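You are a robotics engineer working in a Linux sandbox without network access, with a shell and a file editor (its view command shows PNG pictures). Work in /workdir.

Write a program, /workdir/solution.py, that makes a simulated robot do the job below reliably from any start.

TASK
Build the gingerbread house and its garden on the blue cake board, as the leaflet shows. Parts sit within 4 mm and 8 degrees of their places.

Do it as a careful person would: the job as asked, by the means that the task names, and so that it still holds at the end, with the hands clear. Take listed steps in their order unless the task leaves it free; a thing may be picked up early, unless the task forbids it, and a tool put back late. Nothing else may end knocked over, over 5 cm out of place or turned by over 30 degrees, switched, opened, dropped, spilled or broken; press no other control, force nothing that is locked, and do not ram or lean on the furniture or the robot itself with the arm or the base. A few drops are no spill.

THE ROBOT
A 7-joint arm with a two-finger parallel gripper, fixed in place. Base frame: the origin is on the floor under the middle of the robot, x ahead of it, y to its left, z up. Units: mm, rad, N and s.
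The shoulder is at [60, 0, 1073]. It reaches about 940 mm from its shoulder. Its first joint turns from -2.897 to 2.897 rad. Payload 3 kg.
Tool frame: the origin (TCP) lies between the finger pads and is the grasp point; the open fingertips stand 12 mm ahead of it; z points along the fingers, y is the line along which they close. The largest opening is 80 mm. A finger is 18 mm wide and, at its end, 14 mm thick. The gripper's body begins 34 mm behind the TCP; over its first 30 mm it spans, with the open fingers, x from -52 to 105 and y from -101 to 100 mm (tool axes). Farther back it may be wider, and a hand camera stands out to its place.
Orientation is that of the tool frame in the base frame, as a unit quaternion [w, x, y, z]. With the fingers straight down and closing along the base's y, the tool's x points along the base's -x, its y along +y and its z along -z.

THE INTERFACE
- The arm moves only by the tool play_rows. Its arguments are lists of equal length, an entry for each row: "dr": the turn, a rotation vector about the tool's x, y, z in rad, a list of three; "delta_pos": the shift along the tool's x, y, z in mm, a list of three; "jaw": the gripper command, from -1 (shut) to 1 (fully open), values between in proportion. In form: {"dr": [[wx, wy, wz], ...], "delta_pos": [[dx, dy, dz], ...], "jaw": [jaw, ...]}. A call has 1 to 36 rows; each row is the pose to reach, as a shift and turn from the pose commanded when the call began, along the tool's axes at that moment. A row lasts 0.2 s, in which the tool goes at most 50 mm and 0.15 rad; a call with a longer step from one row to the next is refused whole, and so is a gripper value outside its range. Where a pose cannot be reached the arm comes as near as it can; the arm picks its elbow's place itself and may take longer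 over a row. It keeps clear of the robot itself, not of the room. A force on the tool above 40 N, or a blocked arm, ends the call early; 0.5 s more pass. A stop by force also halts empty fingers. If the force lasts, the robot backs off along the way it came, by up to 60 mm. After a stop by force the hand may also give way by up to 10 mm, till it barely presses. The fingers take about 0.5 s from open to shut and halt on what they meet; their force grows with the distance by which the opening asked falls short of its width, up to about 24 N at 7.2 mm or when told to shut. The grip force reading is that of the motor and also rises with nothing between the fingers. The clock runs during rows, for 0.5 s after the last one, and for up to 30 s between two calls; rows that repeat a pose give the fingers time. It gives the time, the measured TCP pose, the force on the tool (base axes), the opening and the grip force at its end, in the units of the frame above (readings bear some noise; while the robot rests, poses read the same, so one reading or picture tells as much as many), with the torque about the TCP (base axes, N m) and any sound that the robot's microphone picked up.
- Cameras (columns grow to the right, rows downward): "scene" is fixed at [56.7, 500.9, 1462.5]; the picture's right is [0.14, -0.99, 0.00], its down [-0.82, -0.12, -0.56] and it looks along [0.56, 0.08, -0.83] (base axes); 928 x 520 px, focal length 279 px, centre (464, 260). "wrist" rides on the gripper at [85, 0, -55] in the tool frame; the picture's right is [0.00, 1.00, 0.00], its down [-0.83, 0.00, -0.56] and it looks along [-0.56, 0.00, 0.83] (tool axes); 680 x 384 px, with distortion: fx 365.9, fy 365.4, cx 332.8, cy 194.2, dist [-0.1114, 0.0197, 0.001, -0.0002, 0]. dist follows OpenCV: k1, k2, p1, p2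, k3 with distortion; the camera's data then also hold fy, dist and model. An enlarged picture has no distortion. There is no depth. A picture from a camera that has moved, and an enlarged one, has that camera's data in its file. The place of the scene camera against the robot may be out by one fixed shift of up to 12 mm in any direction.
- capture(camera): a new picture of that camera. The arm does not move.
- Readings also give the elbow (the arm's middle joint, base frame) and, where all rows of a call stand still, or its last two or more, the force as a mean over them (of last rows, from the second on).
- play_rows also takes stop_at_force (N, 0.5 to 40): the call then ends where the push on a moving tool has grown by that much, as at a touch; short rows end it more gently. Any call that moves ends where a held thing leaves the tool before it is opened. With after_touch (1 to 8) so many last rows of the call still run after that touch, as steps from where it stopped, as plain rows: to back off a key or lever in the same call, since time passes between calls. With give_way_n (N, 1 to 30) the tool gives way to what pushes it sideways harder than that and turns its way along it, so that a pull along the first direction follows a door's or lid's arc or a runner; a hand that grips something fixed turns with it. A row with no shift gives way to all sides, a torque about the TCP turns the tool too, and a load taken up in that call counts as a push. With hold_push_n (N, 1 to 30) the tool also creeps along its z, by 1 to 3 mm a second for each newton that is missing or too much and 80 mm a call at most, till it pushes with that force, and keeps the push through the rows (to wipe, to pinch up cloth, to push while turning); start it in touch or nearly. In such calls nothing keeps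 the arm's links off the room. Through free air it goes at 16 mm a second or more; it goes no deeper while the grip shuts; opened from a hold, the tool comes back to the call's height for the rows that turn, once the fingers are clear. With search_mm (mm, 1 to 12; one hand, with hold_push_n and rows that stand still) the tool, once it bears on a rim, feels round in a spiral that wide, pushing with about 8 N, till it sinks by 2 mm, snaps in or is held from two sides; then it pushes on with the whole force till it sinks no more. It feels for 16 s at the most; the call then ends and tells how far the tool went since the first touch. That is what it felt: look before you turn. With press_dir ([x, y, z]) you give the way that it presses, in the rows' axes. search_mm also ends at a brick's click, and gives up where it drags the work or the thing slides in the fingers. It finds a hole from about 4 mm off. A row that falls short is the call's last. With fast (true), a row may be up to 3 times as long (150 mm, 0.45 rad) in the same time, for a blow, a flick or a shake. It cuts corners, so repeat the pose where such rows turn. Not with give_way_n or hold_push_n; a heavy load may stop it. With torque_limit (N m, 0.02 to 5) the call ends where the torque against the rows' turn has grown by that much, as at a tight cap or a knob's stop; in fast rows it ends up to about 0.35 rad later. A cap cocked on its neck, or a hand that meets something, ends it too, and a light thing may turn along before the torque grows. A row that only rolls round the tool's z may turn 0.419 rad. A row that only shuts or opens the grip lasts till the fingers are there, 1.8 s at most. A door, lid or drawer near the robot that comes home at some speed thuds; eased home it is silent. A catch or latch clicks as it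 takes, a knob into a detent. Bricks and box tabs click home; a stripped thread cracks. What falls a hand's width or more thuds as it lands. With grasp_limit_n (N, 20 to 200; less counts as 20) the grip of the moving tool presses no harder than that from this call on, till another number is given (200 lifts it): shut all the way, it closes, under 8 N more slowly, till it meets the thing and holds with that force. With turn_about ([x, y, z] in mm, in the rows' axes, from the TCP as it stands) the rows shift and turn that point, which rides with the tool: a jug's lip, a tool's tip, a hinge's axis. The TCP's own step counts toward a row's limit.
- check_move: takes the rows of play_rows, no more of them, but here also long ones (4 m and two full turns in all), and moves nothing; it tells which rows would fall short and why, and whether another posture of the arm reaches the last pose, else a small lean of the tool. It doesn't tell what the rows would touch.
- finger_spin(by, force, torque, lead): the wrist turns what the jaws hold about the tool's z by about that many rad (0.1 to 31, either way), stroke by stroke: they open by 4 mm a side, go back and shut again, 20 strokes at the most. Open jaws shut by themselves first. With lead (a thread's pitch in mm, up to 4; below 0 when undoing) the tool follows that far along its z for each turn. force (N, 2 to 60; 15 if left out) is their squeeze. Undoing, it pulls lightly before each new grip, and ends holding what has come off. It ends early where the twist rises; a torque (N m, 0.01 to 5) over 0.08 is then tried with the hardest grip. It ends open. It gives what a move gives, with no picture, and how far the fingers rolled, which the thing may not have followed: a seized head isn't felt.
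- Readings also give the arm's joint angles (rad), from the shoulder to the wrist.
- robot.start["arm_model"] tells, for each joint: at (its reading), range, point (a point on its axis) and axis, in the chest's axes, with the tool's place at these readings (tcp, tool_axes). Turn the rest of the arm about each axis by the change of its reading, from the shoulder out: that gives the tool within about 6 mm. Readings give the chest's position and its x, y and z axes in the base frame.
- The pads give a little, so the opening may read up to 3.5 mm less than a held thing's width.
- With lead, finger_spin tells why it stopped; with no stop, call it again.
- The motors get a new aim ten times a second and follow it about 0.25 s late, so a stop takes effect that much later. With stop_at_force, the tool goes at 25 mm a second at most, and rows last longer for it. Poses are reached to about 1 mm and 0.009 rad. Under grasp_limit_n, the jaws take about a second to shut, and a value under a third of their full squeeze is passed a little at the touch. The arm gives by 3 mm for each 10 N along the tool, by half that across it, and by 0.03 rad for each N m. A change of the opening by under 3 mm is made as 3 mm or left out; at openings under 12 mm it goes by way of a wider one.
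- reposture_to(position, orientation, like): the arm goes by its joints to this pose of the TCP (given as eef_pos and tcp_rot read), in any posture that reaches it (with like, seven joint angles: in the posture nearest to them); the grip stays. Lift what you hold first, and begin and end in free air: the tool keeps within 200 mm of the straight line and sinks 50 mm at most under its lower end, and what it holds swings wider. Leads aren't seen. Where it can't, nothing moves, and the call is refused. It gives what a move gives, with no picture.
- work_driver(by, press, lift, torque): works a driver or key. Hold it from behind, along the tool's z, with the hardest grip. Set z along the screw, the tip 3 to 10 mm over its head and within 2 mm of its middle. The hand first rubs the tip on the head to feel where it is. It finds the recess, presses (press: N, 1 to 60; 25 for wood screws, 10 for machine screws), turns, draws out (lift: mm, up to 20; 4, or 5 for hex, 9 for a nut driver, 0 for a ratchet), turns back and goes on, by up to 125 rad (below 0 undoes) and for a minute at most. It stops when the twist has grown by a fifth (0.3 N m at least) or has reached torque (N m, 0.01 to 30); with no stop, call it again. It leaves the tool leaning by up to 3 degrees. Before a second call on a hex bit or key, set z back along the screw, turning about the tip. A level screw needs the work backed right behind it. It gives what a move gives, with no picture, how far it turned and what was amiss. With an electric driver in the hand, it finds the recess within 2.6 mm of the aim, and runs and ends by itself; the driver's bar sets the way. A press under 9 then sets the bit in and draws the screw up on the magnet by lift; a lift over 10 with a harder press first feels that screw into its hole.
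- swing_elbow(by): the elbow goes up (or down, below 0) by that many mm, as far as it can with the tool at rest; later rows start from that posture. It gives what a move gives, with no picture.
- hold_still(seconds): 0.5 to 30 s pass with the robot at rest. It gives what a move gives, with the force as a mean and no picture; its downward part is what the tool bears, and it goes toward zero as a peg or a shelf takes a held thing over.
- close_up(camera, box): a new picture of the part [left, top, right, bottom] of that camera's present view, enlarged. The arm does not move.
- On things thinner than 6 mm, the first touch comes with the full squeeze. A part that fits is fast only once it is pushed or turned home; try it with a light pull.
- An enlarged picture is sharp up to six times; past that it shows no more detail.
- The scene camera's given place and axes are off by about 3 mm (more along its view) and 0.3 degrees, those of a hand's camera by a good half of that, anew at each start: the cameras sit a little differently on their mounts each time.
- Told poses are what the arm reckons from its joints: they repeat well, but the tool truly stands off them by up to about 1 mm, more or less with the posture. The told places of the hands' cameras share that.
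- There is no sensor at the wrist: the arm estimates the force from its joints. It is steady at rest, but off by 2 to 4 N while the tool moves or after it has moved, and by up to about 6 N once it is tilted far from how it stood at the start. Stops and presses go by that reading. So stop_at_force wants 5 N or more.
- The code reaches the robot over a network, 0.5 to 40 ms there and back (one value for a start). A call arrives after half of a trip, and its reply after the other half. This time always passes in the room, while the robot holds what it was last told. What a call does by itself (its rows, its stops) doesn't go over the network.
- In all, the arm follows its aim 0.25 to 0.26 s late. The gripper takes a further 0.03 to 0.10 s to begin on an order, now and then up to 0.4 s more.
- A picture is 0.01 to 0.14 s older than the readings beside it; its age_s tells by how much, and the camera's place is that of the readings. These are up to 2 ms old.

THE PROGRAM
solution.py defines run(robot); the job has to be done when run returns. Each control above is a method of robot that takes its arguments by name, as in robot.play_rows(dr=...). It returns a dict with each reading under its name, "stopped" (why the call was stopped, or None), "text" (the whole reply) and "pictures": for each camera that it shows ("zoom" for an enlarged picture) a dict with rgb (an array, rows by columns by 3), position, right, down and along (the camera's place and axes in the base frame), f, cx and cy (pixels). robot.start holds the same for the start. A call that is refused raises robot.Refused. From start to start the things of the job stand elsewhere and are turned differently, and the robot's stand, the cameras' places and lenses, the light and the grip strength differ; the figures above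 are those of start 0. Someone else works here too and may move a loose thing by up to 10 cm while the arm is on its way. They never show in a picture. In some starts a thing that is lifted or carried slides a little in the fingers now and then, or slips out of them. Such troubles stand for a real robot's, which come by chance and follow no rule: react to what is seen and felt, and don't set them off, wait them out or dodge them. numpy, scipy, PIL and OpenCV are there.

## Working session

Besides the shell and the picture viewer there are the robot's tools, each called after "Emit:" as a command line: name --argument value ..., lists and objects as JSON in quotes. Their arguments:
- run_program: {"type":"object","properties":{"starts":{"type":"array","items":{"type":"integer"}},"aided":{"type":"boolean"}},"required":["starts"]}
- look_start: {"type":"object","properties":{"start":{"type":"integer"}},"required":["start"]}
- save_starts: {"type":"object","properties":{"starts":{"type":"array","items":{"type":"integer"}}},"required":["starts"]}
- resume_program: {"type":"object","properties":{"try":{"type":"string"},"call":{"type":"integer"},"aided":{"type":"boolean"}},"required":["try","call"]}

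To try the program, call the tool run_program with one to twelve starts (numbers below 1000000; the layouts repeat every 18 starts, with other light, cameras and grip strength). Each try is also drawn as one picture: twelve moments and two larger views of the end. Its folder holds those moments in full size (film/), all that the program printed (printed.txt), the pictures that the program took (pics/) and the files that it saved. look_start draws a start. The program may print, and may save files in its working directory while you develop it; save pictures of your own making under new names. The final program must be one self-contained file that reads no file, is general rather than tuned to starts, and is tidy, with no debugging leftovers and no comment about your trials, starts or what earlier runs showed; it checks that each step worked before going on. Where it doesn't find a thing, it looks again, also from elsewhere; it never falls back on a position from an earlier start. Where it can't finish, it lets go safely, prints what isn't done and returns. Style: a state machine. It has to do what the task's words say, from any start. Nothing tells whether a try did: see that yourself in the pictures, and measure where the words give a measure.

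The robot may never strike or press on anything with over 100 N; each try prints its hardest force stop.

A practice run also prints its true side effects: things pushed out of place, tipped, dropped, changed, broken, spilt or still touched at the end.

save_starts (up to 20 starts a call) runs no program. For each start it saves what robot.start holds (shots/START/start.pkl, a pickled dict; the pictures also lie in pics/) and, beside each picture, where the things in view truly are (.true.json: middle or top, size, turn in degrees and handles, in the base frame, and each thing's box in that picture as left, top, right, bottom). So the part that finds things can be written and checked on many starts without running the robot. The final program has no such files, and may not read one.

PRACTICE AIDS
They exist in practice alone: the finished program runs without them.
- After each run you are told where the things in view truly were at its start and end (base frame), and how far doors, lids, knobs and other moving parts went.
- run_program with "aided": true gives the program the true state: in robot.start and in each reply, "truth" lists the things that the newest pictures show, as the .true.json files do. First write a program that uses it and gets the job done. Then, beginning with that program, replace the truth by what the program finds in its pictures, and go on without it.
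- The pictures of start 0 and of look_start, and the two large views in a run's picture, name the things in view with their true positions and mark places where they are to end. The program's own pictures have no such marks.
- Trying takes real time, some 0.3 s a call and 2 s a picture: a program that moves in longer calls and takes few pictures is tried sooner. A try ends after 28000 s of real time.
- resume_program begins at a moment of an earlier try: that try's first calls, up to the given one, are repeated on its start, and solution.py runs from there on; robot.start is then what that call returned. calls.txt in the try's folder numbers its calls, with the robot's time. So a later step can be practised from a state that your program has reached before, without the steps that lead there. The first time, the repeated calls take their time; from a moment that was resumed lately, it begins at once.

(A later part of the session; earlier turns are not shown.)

```bash
cd /workdir; cat src/c_vision.py src/d_arm.py
```

```text
# ------------------------------------------------------------------------------ vision

# The tone of each material in white light.
TONES = np.float32([
    (4.80, 0.00, 0.00), (4.55, -0.42, -0.04), (4.05, 1.00, -0.02), (4.30, 0.56, -0.06),
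    (3.75, -0.06, -0.45), (4.15, 0.37, -0.51), (4.40, 0.39, 0.23), (3.60, 0.48, 0.02),
    (3.85, 1.16, 0.42), (4.40, 1.48, -0.61), (4.25, -0.20, 0.65), (4.30, 1.58, -0.18),
    (4.60, 0.02, -0.14), (4.85, 0.17, -0.03), (3.65, 0.00, 0.00), (4.65, -0.02, 0.00)])
TO_TONES = np.float32([[1 / 3, 1, 0.5], [1 / 3, 0, -1], [1 / 3, -1, 0.5]])
TONE_WEIGHTS = np.float32([
    np.linalg.inv(np.diag([0.55, 0.1, 0.04]) ** 2 + np.outer(hue, hue) * 0.17 ** 2 + np.eye(3) * (hue @ hue) * 0.04 ** 2)
    for hue in TONES * [0, 1, 1]])
TABLE = Body(Shape([block(-600, 1500, -600, 1500, -10, 0, CLOTH)]), pose((0, 0, TABLE_TOP)))
CHANCE = np.random.default_rng(0)


def tones(rgb):
    """Log brightness and two log colour ratios; shade changes only the first."""
    return np.log(np.asarray(rgb, np.float32) + 6) @ TO_TONES


def likeness(seen, material, slack=1.7):
    """How well tones agree with the colour of a material, from 0 to 1."""
    off = seen - TONES[material]
    return np.exp(-0.5 * ((off[..., None, :] @ TONE_WEIGHTS[material])[..., 0, :] * off).sum(-1) / slack ** 2)


class View:
    """A picture without distortion, the pose of the camera, and the hand as it stood."""

    def __init__(self, picture, hand, correction=np.eye(4), gains=(1, 1, 1)):
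        axes = Rotation.from_matrix(np.c_[picture['right'], picture['down'], picture['along']])
        self.told = pose(picture['position'], axes.as_matrix())
        self.hand = hand
        self.focal = picture['f']
        self.middle = np.array([picture['cx'], picture['cy']])
        self.rgb = picture['rgb']
        self.size = np.array(self.rgb.shape[1::-1])
        self.adjust(correction, gains)

    def adjust(self, correction, gains):
        self.T = self.told @ correction
        self.smooth = cv2.GaussianBlur(self.rgb.astype(np.float32), (0, 0), 0.7) * np.float32(gains)

    @property
    def origin(self):
        return self.T[:3, 3]

    def project(self, points):
        """The pixels of points of the base frame, and their depths."""
        local = (points - self.origin) @ self.T[:3, :3]
        depth = np.maximum(local[..., 2], 1e-3)
        return self.middle + self.focal * local[..., :2] / depth[..., None], depth

    def rays(self, pixels):
        flat = (pixels - self.middle) / self.focal
        return unit(np.c_[flat, np.ones(len(flat))]) @ self.T[:3, :3].T

    def on_level(self, pixels, height):
        """The points at this height that the pixels show."""
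        rays = self.rays(pixels)
        return self.origin + rays * ((height - self.origin[2]) / np.minimum(rays[:, 2], -1e-3))[:, None]

    def holds(self, pixels, margin=0):
        return ((pixels > margin) & (pixels < self.size - margin)).all(-1)

    def sample(self, pixels):
        grid = np.float32(pixels - 0.5)
        return cv2.remap(self.smooth, grid[..., 0], grid[..., 1], cv2.INTER_LINEAR, borderMode=cv2.BORDER_REPLICATE)

    def compare(self, bodies, step):
        """A grid of pixels, the tones seen there, and the material and the distance that should be there."""
        grid = np.mgrid[step // 2:self.size[1]:step, step // 2:self.size[0]:step][::-1].transpose(1, 2, 0) + 0.5
        depth, _, material, _ = cast([self.hand, *bodies], self.origin, self.rays(grid.reshape(-1, 2)))
        without_icing = cv2.erode(self.smooth, np.ones((3, 3)))[step // 2::step, step // 2::step]
        return grid, tones(without_icing), material.reshape(grid.shape[:2]), depth.reshape(grid.shape[:2])


class Marks:
    """The points of a body's edges and icing lines that a view should show, each with the
    places across it at which the picture does show such an edge or line."""

    CHOICES = 5

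    def __init__(self, view, body, others, reach, count=700):
        self.view, self.body = view, body
        shape, bodies = body.shape, [body, view.hand] + [other for other in others if other is not body]
        eye = apply(inverse(body.T), view.origin)
        facing = np.einsum('ijk,ik->ij', shape.edges[:, 2:], unit(eye - shape.edges[:, 0]))
        sharp = (shape.edges[:, 2] * shape.edges[:, 3]).sum(1) < 0.6
        grounded = (shape.edges[:, :2, 2] == 0).all(1)
        edges = np.flatnonzero((facing.max(1) > 0) & ((facing.min(1) <= 0) | sharp | grounded))
        lines = np.flatnonzero((shape.lines[:, 2] * unit(eye - shape.lines[:, 0])).sum(1) > 0.3)
        self.source = np.r_[edges, len(shape.edges) + lines]
        pieces = np.vstack([shape.edges[edges, :2], shape.lines[lines, :2]])
        total = np.linalg.norm(pieces[:, 1] - pieces[:, 0], axis=1).sum()
        piece, share = along_pieces(pieces, max(0.7, total / (2.5 * count)))
        course = pieces[piece, 1] - pieces[piece, 0]
        points = pieces[piece, 0] + share[:, None] * course
        pixels, depth = view.project(apply(body.T, points))
        tangents = view.project(apply(body.T, points + 0.1 * unit(course)))[0] - pixels
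        scale = depth / view.focal
        kept = np.flatnonzero(view.holds(pixels, 5) & (np.linalg.norm(tangents, axis=1) * scale > 0.015))
        normals = unit(tangents[kept]) @ np.array([[0, 1], [-1, 0]])
        aside = normals * (0.35 / scale[kept])[:, None]
        spots = np.vstack([pixels[kept], pixels[kept] - aside, pixels[kept] + aside])
        met, owner, material, normal = (a.reshape(3, len(kept), *a.shape[1:])
                                        for a in cast(bodies, view.origin, view.rays(spots)))
        distance = np.linalg.norm(points[kept] - eye, axis=1)
        is_line = piece[kept] >= len(edges)
        differ = material[1] != material[2]
        folded = ((normal[1] * normal[2]).sum(1) < 0.6) | (np.abs(np.minimum(met[1], 1e4) - np.minimum(met[2], 1e4)) > 6)
        own = (owner[1:] == 0).any(0) & (met[1:].max(0) > distance - 3)
        shown = (met[0] > distance - 0.4) & np.where(is_line, (owner == 0).all(0), own & (differ | folded))
        kept, normals = kept[shown], normals[shown]
        self.source, self.share = self.source[piece[kept]], share[kept]
        self.points, self.pixels, self.normals, self.scale = points[kept], pixels[kept], normals, scale[kept]
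        self.is_line, self.sides = is_line[shown], material[1:, shown]
        self.own_side = (owner[1:] == 0)[:, shown]
        self.weights = np.where(self.is_line | differ[shown], 1.0, 0.25)
        # The marks of one edge share its error, so a long edge tells little more than a short one.
        self.shares = 1 / (1 + np.bincount(self.source)[self.source] / 15) if len(kept) else np.zeros(0)
        self.outward = (self.own_side[0] * 1.0 - self.own_side[1]) * ~self.is_line
        self.offsets, self.qualities = self._candidates(reach)

    def __len__(self):
        return len(self.points)

    def _candidates(self, reach):
        """For each point, the best offsets along its normal in mm, and their qualities."""
        if not len(self):
            return np.zeros((2, 0, self.CHOICES))
        stride = np.maximum(0.8, 0.12 / self.scale)
        half = int(np.clip(reach / np.median(stride * self.scale), 4, 90))
        steps = np.arange(-half - 12, half + 13)
        pixels = self.pixels[:, None] + self.normals[:, None] * (stride[:, None] * steps)[..., None]
        tangents = self.normals[:, None, ::-1] * [1.5, -1.5]
        colours = sum(self.view.sample(pixels + k * tangents) for k in (-1, 0, 1)) / 3
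        profile = tones(colours)
        rows, inner = np.arange(len(self))[:, None], np.arange(11, len(steps) - 11)[None]

        def at(shift, values=profile):
            return values[rows, inner + shift]

        before, after = (at(-2) + at(-3) + at(-4)) / 3, (at(2) + at(3) + at(4)) / 3
        weigh = np.float32([0.5, 1, 1])
        step = (after - before) * weigh
        height = np.linalg.norm(step, axis=-1)
        first, second = self.sides[0][:, None], self.sides[1][:, None]
        expected = (TONES[second] - TONES[first]) * weigh
        extent = np.linalg.norm(expected, axis=-1)
        known = (first != second) & (self.sides.min(0) >= 0)[:, None]
        agreement = np.clip((unit(step) * unit(expected)).sum(-1), 0, 1) ** 2
        as_expected = known * agreement * np.clip(height / np.maximum(0.5 * extent, 0.08), 0, 1)
        inside = np.where(self.own_side[0][:, None], likeness(before, first), 0) \
            + np.where(self.own_side[1][:, None], likeness(after, second), 0)
        inside = np.sqrt(inside / np.maximum(self.own_side.sum(0), 1)[:, None])
        outside = np.where(self.own_side[0][:, None], likeness(after, first), likeness(before, second))
        anyhow = np.where(first == second, np.clip(height / 0.08, 0, 1) * np.sqrt(outside),
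                          np.clip(height / 0.25, 0, 1) * (1 - 0.8 * outside) * np.where(known, 0.5, 0.9))
        quality = inside * np.maximum(as_expected, anyhow)
        slope = np.linalg.norm(at(1, colours) + at(2, colours) - at(-1, colours) - at(-2, colours), axis=-1)

        width = np.clip(np.round(1.7 / (stride * self.scale)), 2, 11).astype(int)[:, None]
        core = (at(0) + at(width // 3) + at(-(width // 3)) + at(width // 2) + at(-(width // 2)))[..., 0] / 5
        flanks = at(width), at(-width)
        ridge = core - np.maximum(flanks[0][..., 0], flanks[1][..., 0])
        icing = np.clip(ridge / np.where(first == PINK, 0.08, 0.3), 0, 1) \
            * np.sqrt(np.maximum(likeness(flanks[0], first), likeness(flanks[1], first)))
        quality = np.where(self.is_line[:, None], icing, quality)
        slope = np.where(self.is_line[:, None], core - (flanks[0] + flanks[1])[..., 0] / 2, slope)

        left, middle, right = slope[:, :-2], slope[:, 1:-1], slope[:, 2:]
        peaks = (middle >= left) & (middle > right) & self.view.holds(pixels[:, 12:-12], 3)
        quality = quality[:, 1:-1] * peaks
        places = steps[12:-12] + np.clip(0.5 * (right - left) / np.maximum(2 * middle - left - right, 1e-6), -1, 1)
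        best = np.argsort(-quality, axis=1)[:, :self.CHOICES]
        return places[rows, best] * (stride * self.scale)[:, None], quality[rows, best]

    def rates(self, pivot):
        """How far each point moves across its edge for a small twist of the body about the pivot."""
        points = apply(self.body.T, self.points)
        local = apply(inverse(self.view.T), points)
        across = np.c_[self.normals, -(self.normals * local[:, :2]).sum(1) / local[:, 2]]
        across = across @ self.view.T[:3, :3].T @ pivot[:3, :3]
        return np.c_[across, np.cross(apply(inverse(pivot), points), across)]


class Evidence:
    """The marks of several bodies and views, to be explained by one small change."""

    def __init__(self, marks):
        self.offsets = np.vstack([m.offsets for m in marks])
        self.weights = np.concatenate([m.weights for m in marks])
        self.qualities = np.vstack([m.qualities for m in marks]) * self.weights[:, None]
        self.shares = np.concatenate([m.shares for m in marks])
        self.blur = 0.6 * np.concatenate([m.scale for m in marks])

    def agreement(self, moves, tolerance):
        """How well each candidate of each mark agrees with these moves of the marks."""
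        misses = (self.offsets - moves[..., None]) / np.hypot(tolerance, self.blur)[:, None]
        return self.qualities * np.exp(-0.5 * misses ** 2)

    def explain(self, rates, spread, spent, reach):
        """The change that explains the marks best, given its usual spread and how much of it is spent."""
        change = np.zeros(len(spread))
        if reach > 2.5:
            stride = np.minimum(spread, 0.5 * reach / np.sqrt((rates ** 2).mean(0) + 1e-12))
            tries = CHANCE.normal(size=(500, len(spread))) * stride * np.linspace(0, 1, 500)[:, None] ** 0.3
            gains = [self.agreement(rates @ attempt, reach / 7).max(1).sum() for attempt in tries]
            change = tries[np.argmax(gains - 0.5 * (((tries + spent) / spread) ** 2).sum(1))]
        rows = np.arange(len(rates))
        for tolerance in np.geomspace(max(reach / 5, 0.5), max(reach / 15, 0.3), 7):
            agreement = self.agreement(rates @ change, tolerance)
            best = agreement.argmax(1)
            weighted = rates.T * agreement[rows, best] * self.shares / (2 * (tolerance ** 2 + self.blur ** 2))
            change = np.linalg.solve(weighted @ rates + np.diag(spread ** -2.0),
                                     weighted @ self.offsets[rows, best] - spent / spread ** 2)
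        return change

    def support(self, moves):
        """The share of the marks that the pictures bear out."""
        return np.minimum(self.agreement(moves, 0.6).max(1) / 0.5, self.weights).sum() / (self.weights.sum() + 5)


def fit(body, views, others, spread, reach, riders=(), frame=None):
    """Moves a body to where the views show it and its riders, and tells how well they bear it out.

    spread is the usual error of its pose as a twist in the frame, by default its own;
    reach is how far its edges may be off."""
    # The seventh unknown is how much fatter than its shape the body looks.
    spread = np.r_[np.maximum(spread, 1e-6), 0.3]
    frame = body.T if frame is None else frame
    anchor, spent = inverse(body.T) @ frame, np.zeros(7)
    while True:
        marks = [Marks(view, shown, [*others, body, *riders], reach, 700 if shown is body else 100)
                 for view in views for shown in (body, *riders)]
        if sum(map(len, marks)) < 8:
            return 0.0
        pivot, evidence = body.T @ anchor, Evidence(marks)
        rates = np.vstack([np.c_[m.rates(pivot), m.outward] for m in marks])
        change = evidence.explain(rates, spread, spent, reach)
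        body.T = pivot @ pose(change[:3], change[3:6]) @ inverse(anchor)
        spent[:6] = twist(inverse(frame) @ body.T @ anchor)
        if reach <= 2.5:
            return evidence.support(rates @ change)
        reach = max(reach / 2.5, 2)


def calibrate(board, views, others):
    """Fits the board and the camera's seat on the hand together; returns the camera's correction."""
    spread = np.r_[5, 5, 0.02, [3] * 3, [0.006] * 3, np.tile([0.4] * 3 + [0.001] * 3, len(views))]
    spent = np.zeros(len(spread))
    for reach in (8, 5, 3, 2, 2):
        marks = [Marks(view, board, others, reach, 500) for view in views]
        blocks = []
        for index, m in enumerate(marks):
            own = np.zeros((len(m), len(views), 6))
            own[:, index] = -m.rates(m.view.T)
            blocks.append(np.c_[m.rates(board.T)[:, [0, 1, 5]], own[:, index], own.reshape(len(m), 6 * len(views))])
        change = Evidence(marks).explain(np.vstack(blocks), spread, spent, reach)
        spent += change
        board.T = board.T @ pose((*change[:2], 0), Z * change[2])
        correction = pose(spent[3:6], spent[6:9])
        for view, wobble in zip(views, spent[9:].reshape(-1, 6)):
            view.T = view.told @ correction @ pose(wobble[:3], wobble[3:])
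    return correction


def white_balance(board, views):
    """The gains of red, green and blue that give the board its usual tone."""
    seen = np.vstack([seen[material == BLUE] for _, seen, material, _ in (view.compare([board], 6) for view in views)])
    return np.exp((TONES[BLUE] - np.median(seen, 0)) @ np.linalg.inv(TO_TONES))


def probes(bodies, count=400):
    """Points all over a group of bodies, in the first one's frame, with the way they face and their material."""
    back = inverse(bodies[0].T)
    group = [Body(body.shape, back @ body.T) for body in bodies]
    corners = np.vstack([apply(body.T, body.shape.corners) for body in group])
    found = []
    for way in unit(np.array([way for way in itertools.product((-1, 0, 1), repeat=3) if any(way)], float)):
        origin = corners.mean(0) + 2000 * way
        rays = unit(CHANCE.uniform(corners.min(0), corners.max(0), (500, 3)) - origin)
        depth, _, material, normal = cast(group, origin, rays)
        hit = material >= 0
        found.append(np.c_[origin + rays[hit] * depth[hit, None], unit(normal[hit] + way), material[hit]])
    found = np.vstack(found)
    materials = found[:, 6].astype(int)
    share = np.bincount(materials)[materials] ** -0.6
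    chosen = CHANCE.choice(len(found), count, False, share / share.sum())
    return found[chosen, :3], found[chosen, 3:6], materials[chosen]


def spun(vectors, angles):
    cos, sin = np.cos(angles), np.sin(angles)
    x, y, z = np.moveaxis(vectors, -1, 0)
    return np.stack([cos * x - sin * y, sin * x + cos * y, z], -1)


def search(bodies, rests, views, known, middle, within, turn=np.pi, wanted=4):
    """The poses in which a group of bodies best explains colours that the known bodies do not.

    rests are the poses in which it may stand or lie at the origin. From one of them it is
    turned by up to turn, and shifted to within a distance of the middle."""
    points, ways, materials = probes(bodies)
    kinds, kind = np.unique(materials, return_inverse=True)
    points = np.array([apply(rest, points) for rest in rests])
    ways = np.array([ways @ rest[:3, :3].T for rest in rests])
    step, seeds, maps, tries = 2, 500, [], []
    for view in views:
        grid, seen, material, depth = view.compare(known, step)
        explained = np.maximum(likeness(seen, material) * (material >= 0), 0.25)
        ground = view.on_level(grid.reshape(-1, 2), RACK_TOP).reshape(seen.shape)
        near = np.linalg.norm((ground - middle)[..., :2], axis=-1) < within
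        gains = np.array([np.minimum(likeness(seen, k, 1.3) - explained, near) for k in kinds])
        maps.append((gains, depth))
        # Each first try lays one probe on a pixel of its colour.
        for index in np.flatnonzero((gains > 0.3).any((1, 2)) & ((kinds != WHITE) | (len(kinds) == 1))):
            rest, angles = CHANCE.integers(len(rests), size=seeds), CHANCE.uniform(-turn, turn, seeds)
            offsets = spun(points[rest, CHANCE.choice(np.flatnonzero(kind == index), seeds)], angles)
            spots = view.on_level(CHANCE.choice(grid[gains[index] > 0.3], seeds), offsets[:, 2])
            tries.append(np.c_[(spots - offsets)[:, :2], angles, rest])
    if not tries:
        return []

    def scores(some):
        rest, angles = some[:, 3].astype(int), some[:, 2:3]
        spots, facing = spun(points[rest], angles) + some[:, None, :3] * [1, 1, 0], spun(ways[rest], angles)
        total = 0
        for view, (gains, depth) in zip(views, maps):
            pixels, distance = view.project(spots)[0], np.linalg.norm(view.origin - spots, axis=-1)
            column, row = np.moveaxis(np.clip(pixels, 0, view.size - 2).astype(int) // step, -1, 0)
            shown = view.holds(pixels, 2) & (distance < depth[row, column] + 8)
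            frontal = np.maximum((facing * (view.origin - spots)).sum(-1) / distance, 0) ** 2
            total = total + (shown * frontal * gains[kind, row, column]).mean(1)
        return total

    radius, leaders = bodies[0].shape.radius, []
    score, tries = np.concatenate([scores(some) for some in tries]), np.vstack(tries)
    for index in np.argsort(-score):
        x, y, angle, rest = (tries[leaders] - tries[index]).T
        if ((np.hypot(x, y) > radius / 2) | (np.abs(wrapped(angle)) > 0.6) | (rest != 0)).all():
            leaders.append(index)
        if len(leaders) == 3 * wanted:
            break
    tries = tries[leaders]
    for stride in np.geomspace(0.25, 0.015, 10):
        steps = CHANCE.normal(size=(len(tries), 24, 4)) * [radius, radius, 1.5, 0] * stride
        steps[:, 0] = 0
        near = tries[:, None] + steps
        score = scores(near.reshape(-1, 4)).reshape(len(tries), -1)
        tries, score = near[np.arange(len(tries)), score.argmax(1)], score.max(1)
    merits = 1 - 0.5 * (score.max() - score) / max(score.max(), 0.02)
    return [(merit, pose((x, y, 0), Z * angle) @ rests[int(rest)])
            for merit, (x, y, angle, rest) in sorted(zip(merits, tries), key=lambda pair: -pair[0])[:wanted]]

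# ------------------------------------------------------------------------------ the arm

SHOULDER = np.array([60.0, 0.0, 1073.0])
FULL_STRETCH = 716.0            # from the shoulder to the wrist
CAMERA = pose((85, 0, -55), np.array([[0, -0.826, -0.564], [1, 0, 0], [0, -0.564, 0.826]]))
CAMERA_PITCH = rad(34.3)        # between the fingers and the camera's line of sight
PADS = pose((0, 0, 3))          # the middle of the pads
WHOLE = {'wrist': (0, 0, 680, 384), 'scene': (0, 0, 928, 520)}
MOST_ROWS = 36


def pointing(yaw, tilt=0.0):
    """Fingers down with the camera looking toward yaw, then tilted toward where it looks."""
    return turned(Z, yaw) @ turned(Y, -tilt) @ pose(turn=np.diag([-1.0, 1.0, -1.0]))


def looking_at(target, yaw, pitch, distance):
    """The tool's pose from which the camera sees the target, pitch away from straight down."""
    T = pointing(yaw, pitch - CAMERA_PITCH)
    return shifted(T, target - apply(T @ CAMERA, Z * distance))


def bearing(point):
    return heading(point - SHOULDER)


def radius(point):
    return np.linalg.norm((point - SHOULDER)[:2])


def around_shoulder(angle, distance):
    """The point of the table at this bearing and radius."""
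    return np.r_[SHOULDER[:2] + distance * np.array([np.cos(angle), np.sin(angle)]), RACK_TOP]


def posture(T):
    """With the elbow up: the wrist's distance from the shoulder, its bend, and its roll from mid-range."""
    x, z = T[:3, 0], T[:3, 2]
    line = T[:3, 3] - 207 * z - SHOULDER
    line -= 88 * unit(line - (line @ z) * z)
    stretch = np.linalg.norm(line)
    at_wrist = np.arccos(np.clip((393 ** 2 + stretch ** 2 - 327 ** 2) / (2 * 393 * stretch), -1, 1))
    pitch = np.arcsin(line[2] / stretch) - at_wrist - 0.21
    forearm = unit(line * [1, 1, 0]) * np.cos(pitch) + Z * np.sin(pitch)
    level, hinge = unit(np.cross(Z, line)), np.cross(forearm, z)
    side = np.sign(hinge @ level)
    hinge = side * hinge + 0.1 * level
    roll = np.arctan2(z @ np.cross(hinge, x), hinge @ x)
    return stretch, side * np.arccos(forearm @ z), wrapped(0.75 * np.pi + roll)


def strain(T):
    """How awkward a pose is for the arm; infinite if it is out of the question."""
    stretch, bend, roll = posture(T)
    if stretch > FULL_STRETCH or bend < -0.55 or abs(roll) > 2.7:
        return np.inf
    return (max(stretch - 650, 0) / 25) ** 2 + (max(0.45 - bend, 0) / 0.35) ** 2 + (max(abs(roll) - 2, 0) / 0.35) ** 2


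def sweep(A, B, stride, turn, eased=False):
    """Poses from A to B, a stride and a turn apart at most, the way round that the wrist allows."""
    def attitude(T):
        axis = np.cross(-Z, T[:3, 2])
        lean = unit(axis) * np.arctan2(np.linalg.norm(axis), -T[2, 2])
        return np.r_[T[:3, 3], lean, heading(-(pose(turn=-lean) @ T)[:3, 0])]

    start, change = attitude(A), attitude(B) - attitude(A)
    allowed = wrapped(bearing(B[:3, 3]) - bearing(A[:3, 3])) - (posture(B)[2] - posture(A)[2])
    change[6] = allowed + wrapped(change[6] - allowed) if gap(A, B)[1] > 0.3 else wrapped(change[6])
    count = max(np.linalg.norm(change[:3]) / stride, (np.linalg.norm(change[3:6]) + abs(change[6])) / turn, 1e-6)
    shares = np.linspace(0, 1, int(np.ceil(count * 1.5 + 1 if eased else count)) + 1)[1:]
    shares = shares ** 2 * (3 - 2 * shares) if eased else shares
    return [pose(at[:3], at[3:6]) @ pointing(at[6]) for at in start + shares[:, None] * change]


class Arm:
    """Moves the tool, works the jaws and takes pictures."""

    def __init__(self, robot):
        self.robot = robot
        self.opening = 80.0
        self.hand = Body(hand_shape(80), np.eye(4))
        self.correction, self.gains = np.eye(4), np.ones(3)
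        self._note(robot.start)

    def _note(self, reply):
        self.width, self.squeeze = reply['width'], reply['grasp_force']
        self.hand.T = pose(reply['eef_pos'], Rotation.from_quat(np.roll(reply['tcp_rot'], -1)).as_matrix())
        self.hand.shape = hand_shape(round(self.width))
        return not reply['stopped']

    @property
    def T(self):
        return self.hand.T

    def _rows(self, poses):
        steps = np.array([twist(inverse(self.T) @ T) for T in poses])
        return dict(delta_pos=steps[:, :3].tolist(), dr=steps[:, 3:].tolist(), jaw=[self.opening / 40 - 1] * len(poses))

    def _play(self, poses, **options):
        return all(self._note(self.robot.play_rows(**self._rows(some), **options))
                   for some in np.array_split(np.array(poses), -(-len(poses) // MOST_ROWS)))

    def _through(self, goals, *pace):
        return [T for A, B in zip([self.T, *goals], goals) for T in sweep(A, B, *pace)]

    def reaches(self, *goals):
        """Whether the arm can go through these poses in turn."""
        try:
            return 'would fall short' not in self.robot.check_move(**self._rows(self._through(goals, 400, 1.0)))
        except self.robot.Refused:
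            return False

    def move(self, *goals):
        """Straight moves through free air; tells whether the arm arrived."""
        free = self._play(self._through(goals, 45, 0.14, True))
        distance, angle = gap(self.T, goals[-1])
        return free and distance < 6 and angle < 0.05

    def settle(self, goal):
        """Takes out what the joints' friction has left of an error."""
        for _ in range(3):
            distance, angle = gap(self.T, goal)
            if distance < 0.55 and angle < 0.005:
                break
            self.move(goal)

    def creep(self, goal, stride, force=6.0):
        """A slow straight move that ends at a touch; tells whether it arrived."""
        return self._play(sweep(self.T, goal, stride, 0.03), stop_at_force=force)

    def jaws(self, opening):
        self.opening = float(np.clip(opening, 0, 80))
        self._play([self.T] * 3)

    def look(self, camera='wrist', box=None):
        """An undistorted picture of a part of the camera's view, by default of all."""
        reply = self.robot.close_up(camera=camera, box=[int(edge) for edge in box or WHOLE[camera]])
        picture, hand = reply['pictures']['zoom'], Body(self.hand.shape, self.T)
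        return View(picture, hand, self.correction, self.gains) if camera == 'wrist' else View(picture, hand)

    def look_closer(self, body, whole, margin):
        """An enlarged picture of a body that the whole view shows, in a list; none if it would gain nothing."""
        pixels, depth = whole.project(apply(body.T, body.shape.wires))
        shown = whole.holds(pixels)
        if not shown.any():
            return []
        # The raw picture, in which the box is given, has a longer focal length at its middle.
        flat = (pixels[shown] - whole.middle) / whole.focal
        pixels = whole.middle + 366 * flat * (1 - 0.1 * np.minimum((flat ** 2).sum(1, keepdims=True), 1))
        low, high = pixels.min(0), pixels.max(0)
        share = max(((high - low + 2 * margin * 366 / depth[shown].min()) / whole.size).max(), 1 / 4)
        if share > 0.8:
            return []
        size = np.array(WHOLE['wrist'][2:])
        corner = np.clip((low + high - share * size) / 2, 0, (1 - share) * size)
        return [self.look(box=[*corner, *(corner + share * size)])]
```

```bash
cd /workdir; cat src/e_plan.py src/f_table.py
```

```text
# ------------------------------------------------------------------------------ the plan

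@dataclass
class Grip:
    pose: np.ndarray    # of the tool in the part's frame
    width: float
    cost: float


@dataclass
class Kind:
    shape: Shape
    symmetry: int       # in how many turns about its z it looks the same
    grips: list
    squeeze: float      # by how much the jaws are asked to shut under its width
    gates: tuple        # the heights over its seat at which it may catch on something
    drops: tuple = (0,)


def grips(width, yaws, spots, tilts, cost=0.0):
    """Grips with the middle of the pads at spots of a part."""
    return [Grip(pose(spot) @ pointing(yaw, rad(tilt)) @ inverse(PADS), width, cost + (tilt / 35) ** 2)
            for yaw in yaws for spot in spots for tilt in tilts]


BY_FACES, BY_EDGES, ALL_ROUND = (0, np.pi), (-np.pi / 2, np.pi / 2), np.arange(16) * np.pi / 8
SLIGHT, STEEP = (0, -12, 12, -24, 24), (0, -12, 12, -22, 22, -30, 30, -37, 37, -45, 45)


def gumdrop(material):
    return Kind(gumdrop_shape(material), 16, grips(19.5, ALL_ROUND, [(0, 0, 15.5)], STEEP), 3.5, (7,), (0, 1.5, 3))


KINDS = {
    'gable': Kind(gable_shape(), 2, grips(7, BY_FACES, [(0, 0, 84)], SLIGHT)
                  + grips(7, BY_FACES, [(-45, 0, 56), (45, 0, 56)], STEEP + (-55, 55), 2), 4.5, (12.5,)),
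    'wall': Kind(wall_shape(), 2, grips(7, BY_FACES, [(0, 0, 47)], SLIGHT), 4.5, (68, 12.5)),
    'door': Kind(door_shape(), 2, grips(29.5, BY_EDGES, [(0, 0, 28)], STEEP)
                 + grips(29.5, BY_EDGES, [(0, -4, 33), (0, 4, 33)], STEEP, 1), 4.5, (9.5,)),
    'roof': Kind(roof_shape(), 1, grips(28, BY_FACES, [(8.3, 0, 18)], (0,))
                 + grips(28, BY_FACES, [(8.3, 0, 20.5)], STEEP[1:])
                 + grips(25, BY_EDGES, [(8.3, 0, 20.5)], STEEP, 0.5), 4.5, (10,)),
    'chimney': Kind(chimney_shape(), 2, grips(26, BY_FACES, [(0, 0, 32)], STEEP)
                    + grips(28, BY_EDGES, [(0, 0, 35)], STEEP, 1), 2.8, (10,)),
    'dark tree': Kind(dark_tree_shape(), 2, grips(6, BY_FACES, [(0, 0, 57)], STEEP), 4.5, (10.5,)),
    'pale tree': Kind(pale_tree_shape(), 2, grips(6, BY_FACES, [(-15, 0, 53), (15, 0, 53)], (0,))
                      + grips(6, BY_FACES, [(-17, 0, 53), (17, 0, 53)], SLIGHT[1:], 0.5), 4.5, (70, 35, 10.5)),
    'orange gumdrop': gumdrop(ORANGE),
    'purple gumdrop': gumdrop(PURPLE),
    'yellow gumdrop': gumdrop(YELLOW),
    'fence': Kind(fence_shape(), 2, grips(60, BY_EDGES, [(0, 0, 23), (0, 0, 27)], SLIGHT), 4.5, (9.5,)),
    'candy stick': Kind(stick_shape(), 16, grips(12, ALL_ROUND, [(0, 0, 45)], SLIGHT), 4.5, (15.5,)),
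}


class Part(Body):
    def __init__(self, name, T=NOWHERE, carrier=None):
        self.name, self.kind = name, KINDS[name]
        super().__init__(self.kind.shape, T, carrier)


@dataclass(eq=False)
class Seat:
    """A part's place on the board, and the way from which it comes in, in its own frame."""
    name: str
    pose: np.ndarray
    way: tuple = (0, 0, 1)
    part: Part = None
    tries: int = 0


def leaflet_steps():
    def at(x, y, z=0.0, yaw=0.0):
        return pose((x, y, z), Z * yaw)

    across, sides = np.pi / 2, (-1, 1)
    pitch = np.arctan2(RIDGE[1] - EAVE[1], EAVE[0])
    on_slope = pose((EAVE[0], 0, EAVE[1]), Y * pitch) @ pose((-42.7, 0, 0))
    return [
        [Seat('gable', at(0, HOUSE_Y + side * 41.75)) for side in sides],
        [Seat('wall', at(side * 51.75, HOUSE_Y, yaw=across)) for side in sides],
        [Seat('door', at(0, DOOR_Y))],
        [Seat('roof', at(0, HOUSE_Y, yaw=yaw) @ on_slope, (-0.15, 0, 1)) for yaw in (0, np.pi)],
        [Seat('chimney', at(0, HOUSE_Y, 96.4))],
        [Seat('dark tree', at(*place, yaw=across)) for place in TREES],
        [Seat('pale tree', at(*place)) for place in TREES],
        [Seat(colour + ' gumdrop', at(*place)) for colour, place in zip(('orange', 'purple', 'yellow'), GUMDROPS)],
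        [Seat('fence', at(*place)) for place in FENCES],
        [Seat('candy stick', at(*place)) for place in STICKS],
    ]


@dataclass
class Plan:
    part: Part
    seat: Seat
    grip: Grip
    goal: np.ndarray    # the part's pose on the board when it is seated
    way: np.ndarray     # on the board
    drop: float         # how far over its seat it is let go
    pick_opening: float = 0.0
    place_opening: float = 0.0

    @property
    def depth(self):
        """How far the fingertips reach down past the part's top."""
        return self.part.shape.corners[:, 2].max() - self.grip.pose[2, 3] + 15

    @property
    def press(self):
        return 0.0 if self.drop else 1.2

    def pick(self, height=0.0):
        return shifted(self.part.T @ self.grip.pose, Z * height)

    def over(self, board, height=0.0):
        """The part's pose at a height over the place where it is let go."""
        return board.T @ shifted(self.goal, self.way * (self.drop + height))

    def seated(self, board):
        return board.T @ self.goal


def room_for_hand(T, way, width, obstacles):
    """The cost of bringing the open hand to a pose along a way, and the opening that suits best."""
    best = np.inf, 0
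    for play, cost in ((7, 0), (4.5, 0.4), (3, 1.2)):
        shape, least = hand_shape(round(width + 2 * play)), 8
        for height in (0, 12, 30, 60):
            if least > 1:
                least = clearance(Body(shape, shifted(T, way * height)), obstacles, least)
        if least > 1:
            best = min(best, (cost + ((8 - least) / 3.5) ** 2, width + 2 * play))
        if least == 8:
            break
    return best


def hidden_share(body, T, obstacles):
    """How much of a body the obstacles hide from the camera when the tool is at T."""
    origin = (T @ CAMERA)[:3, 3]
    sight = apply(body.T, body.shape.wires[::4]) - origin
    return np.mean(cast(obstacles, origin, unit(sight))[0] < np.linalg.norm(sight, axis=1))


def plans(parts, seats, board, bodies):
    """The ways to bring one of the parts to one of the seats, the best first."""
    known = {}

    def remembered(function, T, *arguments):
        key = function, np.round(T, 2).tobytes()
        if key not in known:
            known[key] = function(T, *arguments)
        return known[key]

    queue = []
    for part, seat in itertools.product(parts, seats):
        kind, way = part.kind, seat.pose[:3, :3] @ seat.way
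        for turn, drop in itertools.product(range(kind.symmetry) if part.name == seat.name else (), kind.drops):
            for grip in kind.grips:
                plan = Plan(part, seat, grip, seat.pose @ turned(Z, 2 * np.pi * turn / kind.symmetry), way, drop)
                ends = plan.pick(), plan.over(board) @ grip.pose
                if max(T[2, 2] for T in ends) < -0.55:
                    cost = grip.cost + drop / 3 + sum(remembered(strain, T) - 2 * np.log(-T[2, 2]) for T in ends)
                    queue.append((cost + 3 * seat.tries, len(queue), plan))
    heapq.heapify(queue)
    while queue and queue[0][0] < np.inf:
        cost, index, plan = heapq.heappop(queue)
        if plan.place_opening:
            yield plan
            continue
        obstacles = [body for body in bodies if body is not plan.part]
        if plan.pick_opening:
            extra, plan.place_opening = remembered(room_for_hand, plan.over(board) @ plan.grip.pose,
                                                   board.T[:3, :3] @ plan.way, plan.grip.width, obstacles)
            if extra < np.inf:
                raised = Body(plan.part.shape, plan.over(board, plan.part.kind.gates[-1] + 3))
                extra += 6 * hidden_share(raised, raised.T @ plan.grip.pose, obstacles)
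        else:
            extra, plan.pick_opening = remembered(room_for_hand, plan.pick(), Z, plan.grip.width, obstacles)
        heapq.heappush(queue, (cost + extra, index, plan))


def route(hand, load, goal, obstacles):
    """Waypoints to the goal: up, across and down, no higher than it takes; None if there is no room."""
    start, obstacles = hand.T, [body for body in obstacles if body is not load]
    riders = [(hand.shape, np.eye(4))] + ([(load.shape, load.local)] if load else [])

    def room(T, limit):
        return min(clearance(Body(shape, T @ local), obstacles, limit) for shape, local in riders)

    def raised(T, height, pull):
        inward = -pull * unit((T[:3, 3] - SHOULDER) * [1, 1, 0])
        return shifted(T, inward + Z * max(height - T[2, 3], 0))

    lowest = min(start[2, 3], goal[2, 3])
    ends = min(room(start, 10), room(goal, 10)) - 1.5
    for pull, rise in sorted(itertools.product((0, 70, 140), range(0, 301, 30)), key=sum):
        first, last = raised(start, lowest + rise, pull), raised(goal, lowest + rise, pull)
        legs = (first, last, 20 if rise else ends + 1), (start, first, ends), (last, goal, ends)
        if all(room(T, least + 1) > least and posture(T)[0] < FULL_STRETCH
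               for A, B, least in legs for T in sweep(A, B, 18, 0.15)):
            return [first, last, goal]
    return None


# ------------------------------------------------------------------------------ the table

LOOSE_PARTS = ('roof', 'roof', 'chimney', 'orange gumdrop', 'purple gumdrop', 'yellow gumdrop')
FLAT = (8, 8, 0, 0, 0, 0.08)
SEEN = 0.42     # the support from which a fit is believed


def levelled(T, height):
    return pose((*T[:2, 3], height), Z * heading(T[:3, 0]))


class Table:
    """What stands on the table and where, as far as the pictures have shown it."""

    def __init__(self):
        self.board, self.leaflet = Body(board_shape()), Body(leaflet_shape())
        self.rack, self.tray = Body(rack_shape()), Body(tray_shape())
        self.levels = {self.board: BOARD_TOP, self.leaflet: TABLE_TOP, self.rack: RACK_TOP, self.tray: TABLE_TOP}
        self.parts = [Part(name, NOWHERE @ pose((x, y, 0)), self.rack)
                      for name, (_, _, places) in RACK_SLOTS.items() for x, y in places]
        self.parts += [Part(name) for name in LOOSE_PARTS]
        self.bodies = [TABLE, *self.levels, *self.parts]

    def riders(self, body):
        return [part for part in self.parts if part.carrier is body]

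    def locate(self, body, views, middle, within):
        """Searches the views for a body within a distance of a point; tells whether it is there."""
        group = [body, *self.riders(body)]
        known = [other for other in self.bodies if other not in group]
        rest, turn = pose((0, 0, self.levels.get(body, TABLE_TOP + 2))), np.pi
        if body is self.leaflet:
            rest, turn = rest @ turned(Z, bearing(middle) - np.pi / 2), 0.7
        spread = FLAT if body in self.levels else (5, 5, 2, 0, 0, 0.1)
        found = [(0, NOWHERE)]
        for merit, body.T in search(group, [rest], views, known, middle, within, turn):
            support = fit(body, views, known, spread, np.clip(body.shape.radius / 7, 6, 20), group[1:])
            if support > SEEN:
                found.append((support * merit, body.T))
        body.T = max(found, key=lambda pair: pair[0])[1]
        return body.found

    def follow(self, body, views, reach=4):
        """Refits the board, the rack or the tray; tells whether it is where it was taken to be."""
        before = body.T = levelled(body.T, self.levels[body])
        spread = (reach / 2, reach / 2, 0.5, 0.001, 0.001, reach / 300)
        if fit(body, views, self.bodies, spread, reach, self.riders(body)) < SEEN:
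            body.T = before
            return False
        return True

    def refit(self, part, views, spread, reach, frame=None):
        """Refits a part; tells whether it is where it was taken to be."""
        before = part.T
        if fit(part, views, self.bodies, spread, reach, frame=frame) < SEEN:
            part.T = before
            return False
        return True

    def refit_loose(self, part, views):
        """Refits a loose part, which stands level unless it rests on a rim."""
        if not self.refit(part, views, (3, 3, 2, 0.06, 0.06, 0.08), 6):
            return False
        free = part.T
        part.T = levelled(free, min(TABLE_TOP, TRAY_FLOOR, key=lambda level: abs(level - free[2, 3])))
        if free[2, 2] < np.cos(0.07) or not self.refit(part, views, (1, 1, 0.5, 0.003, 0.003, 0.04), 3):
            part.T = free
        return True
```

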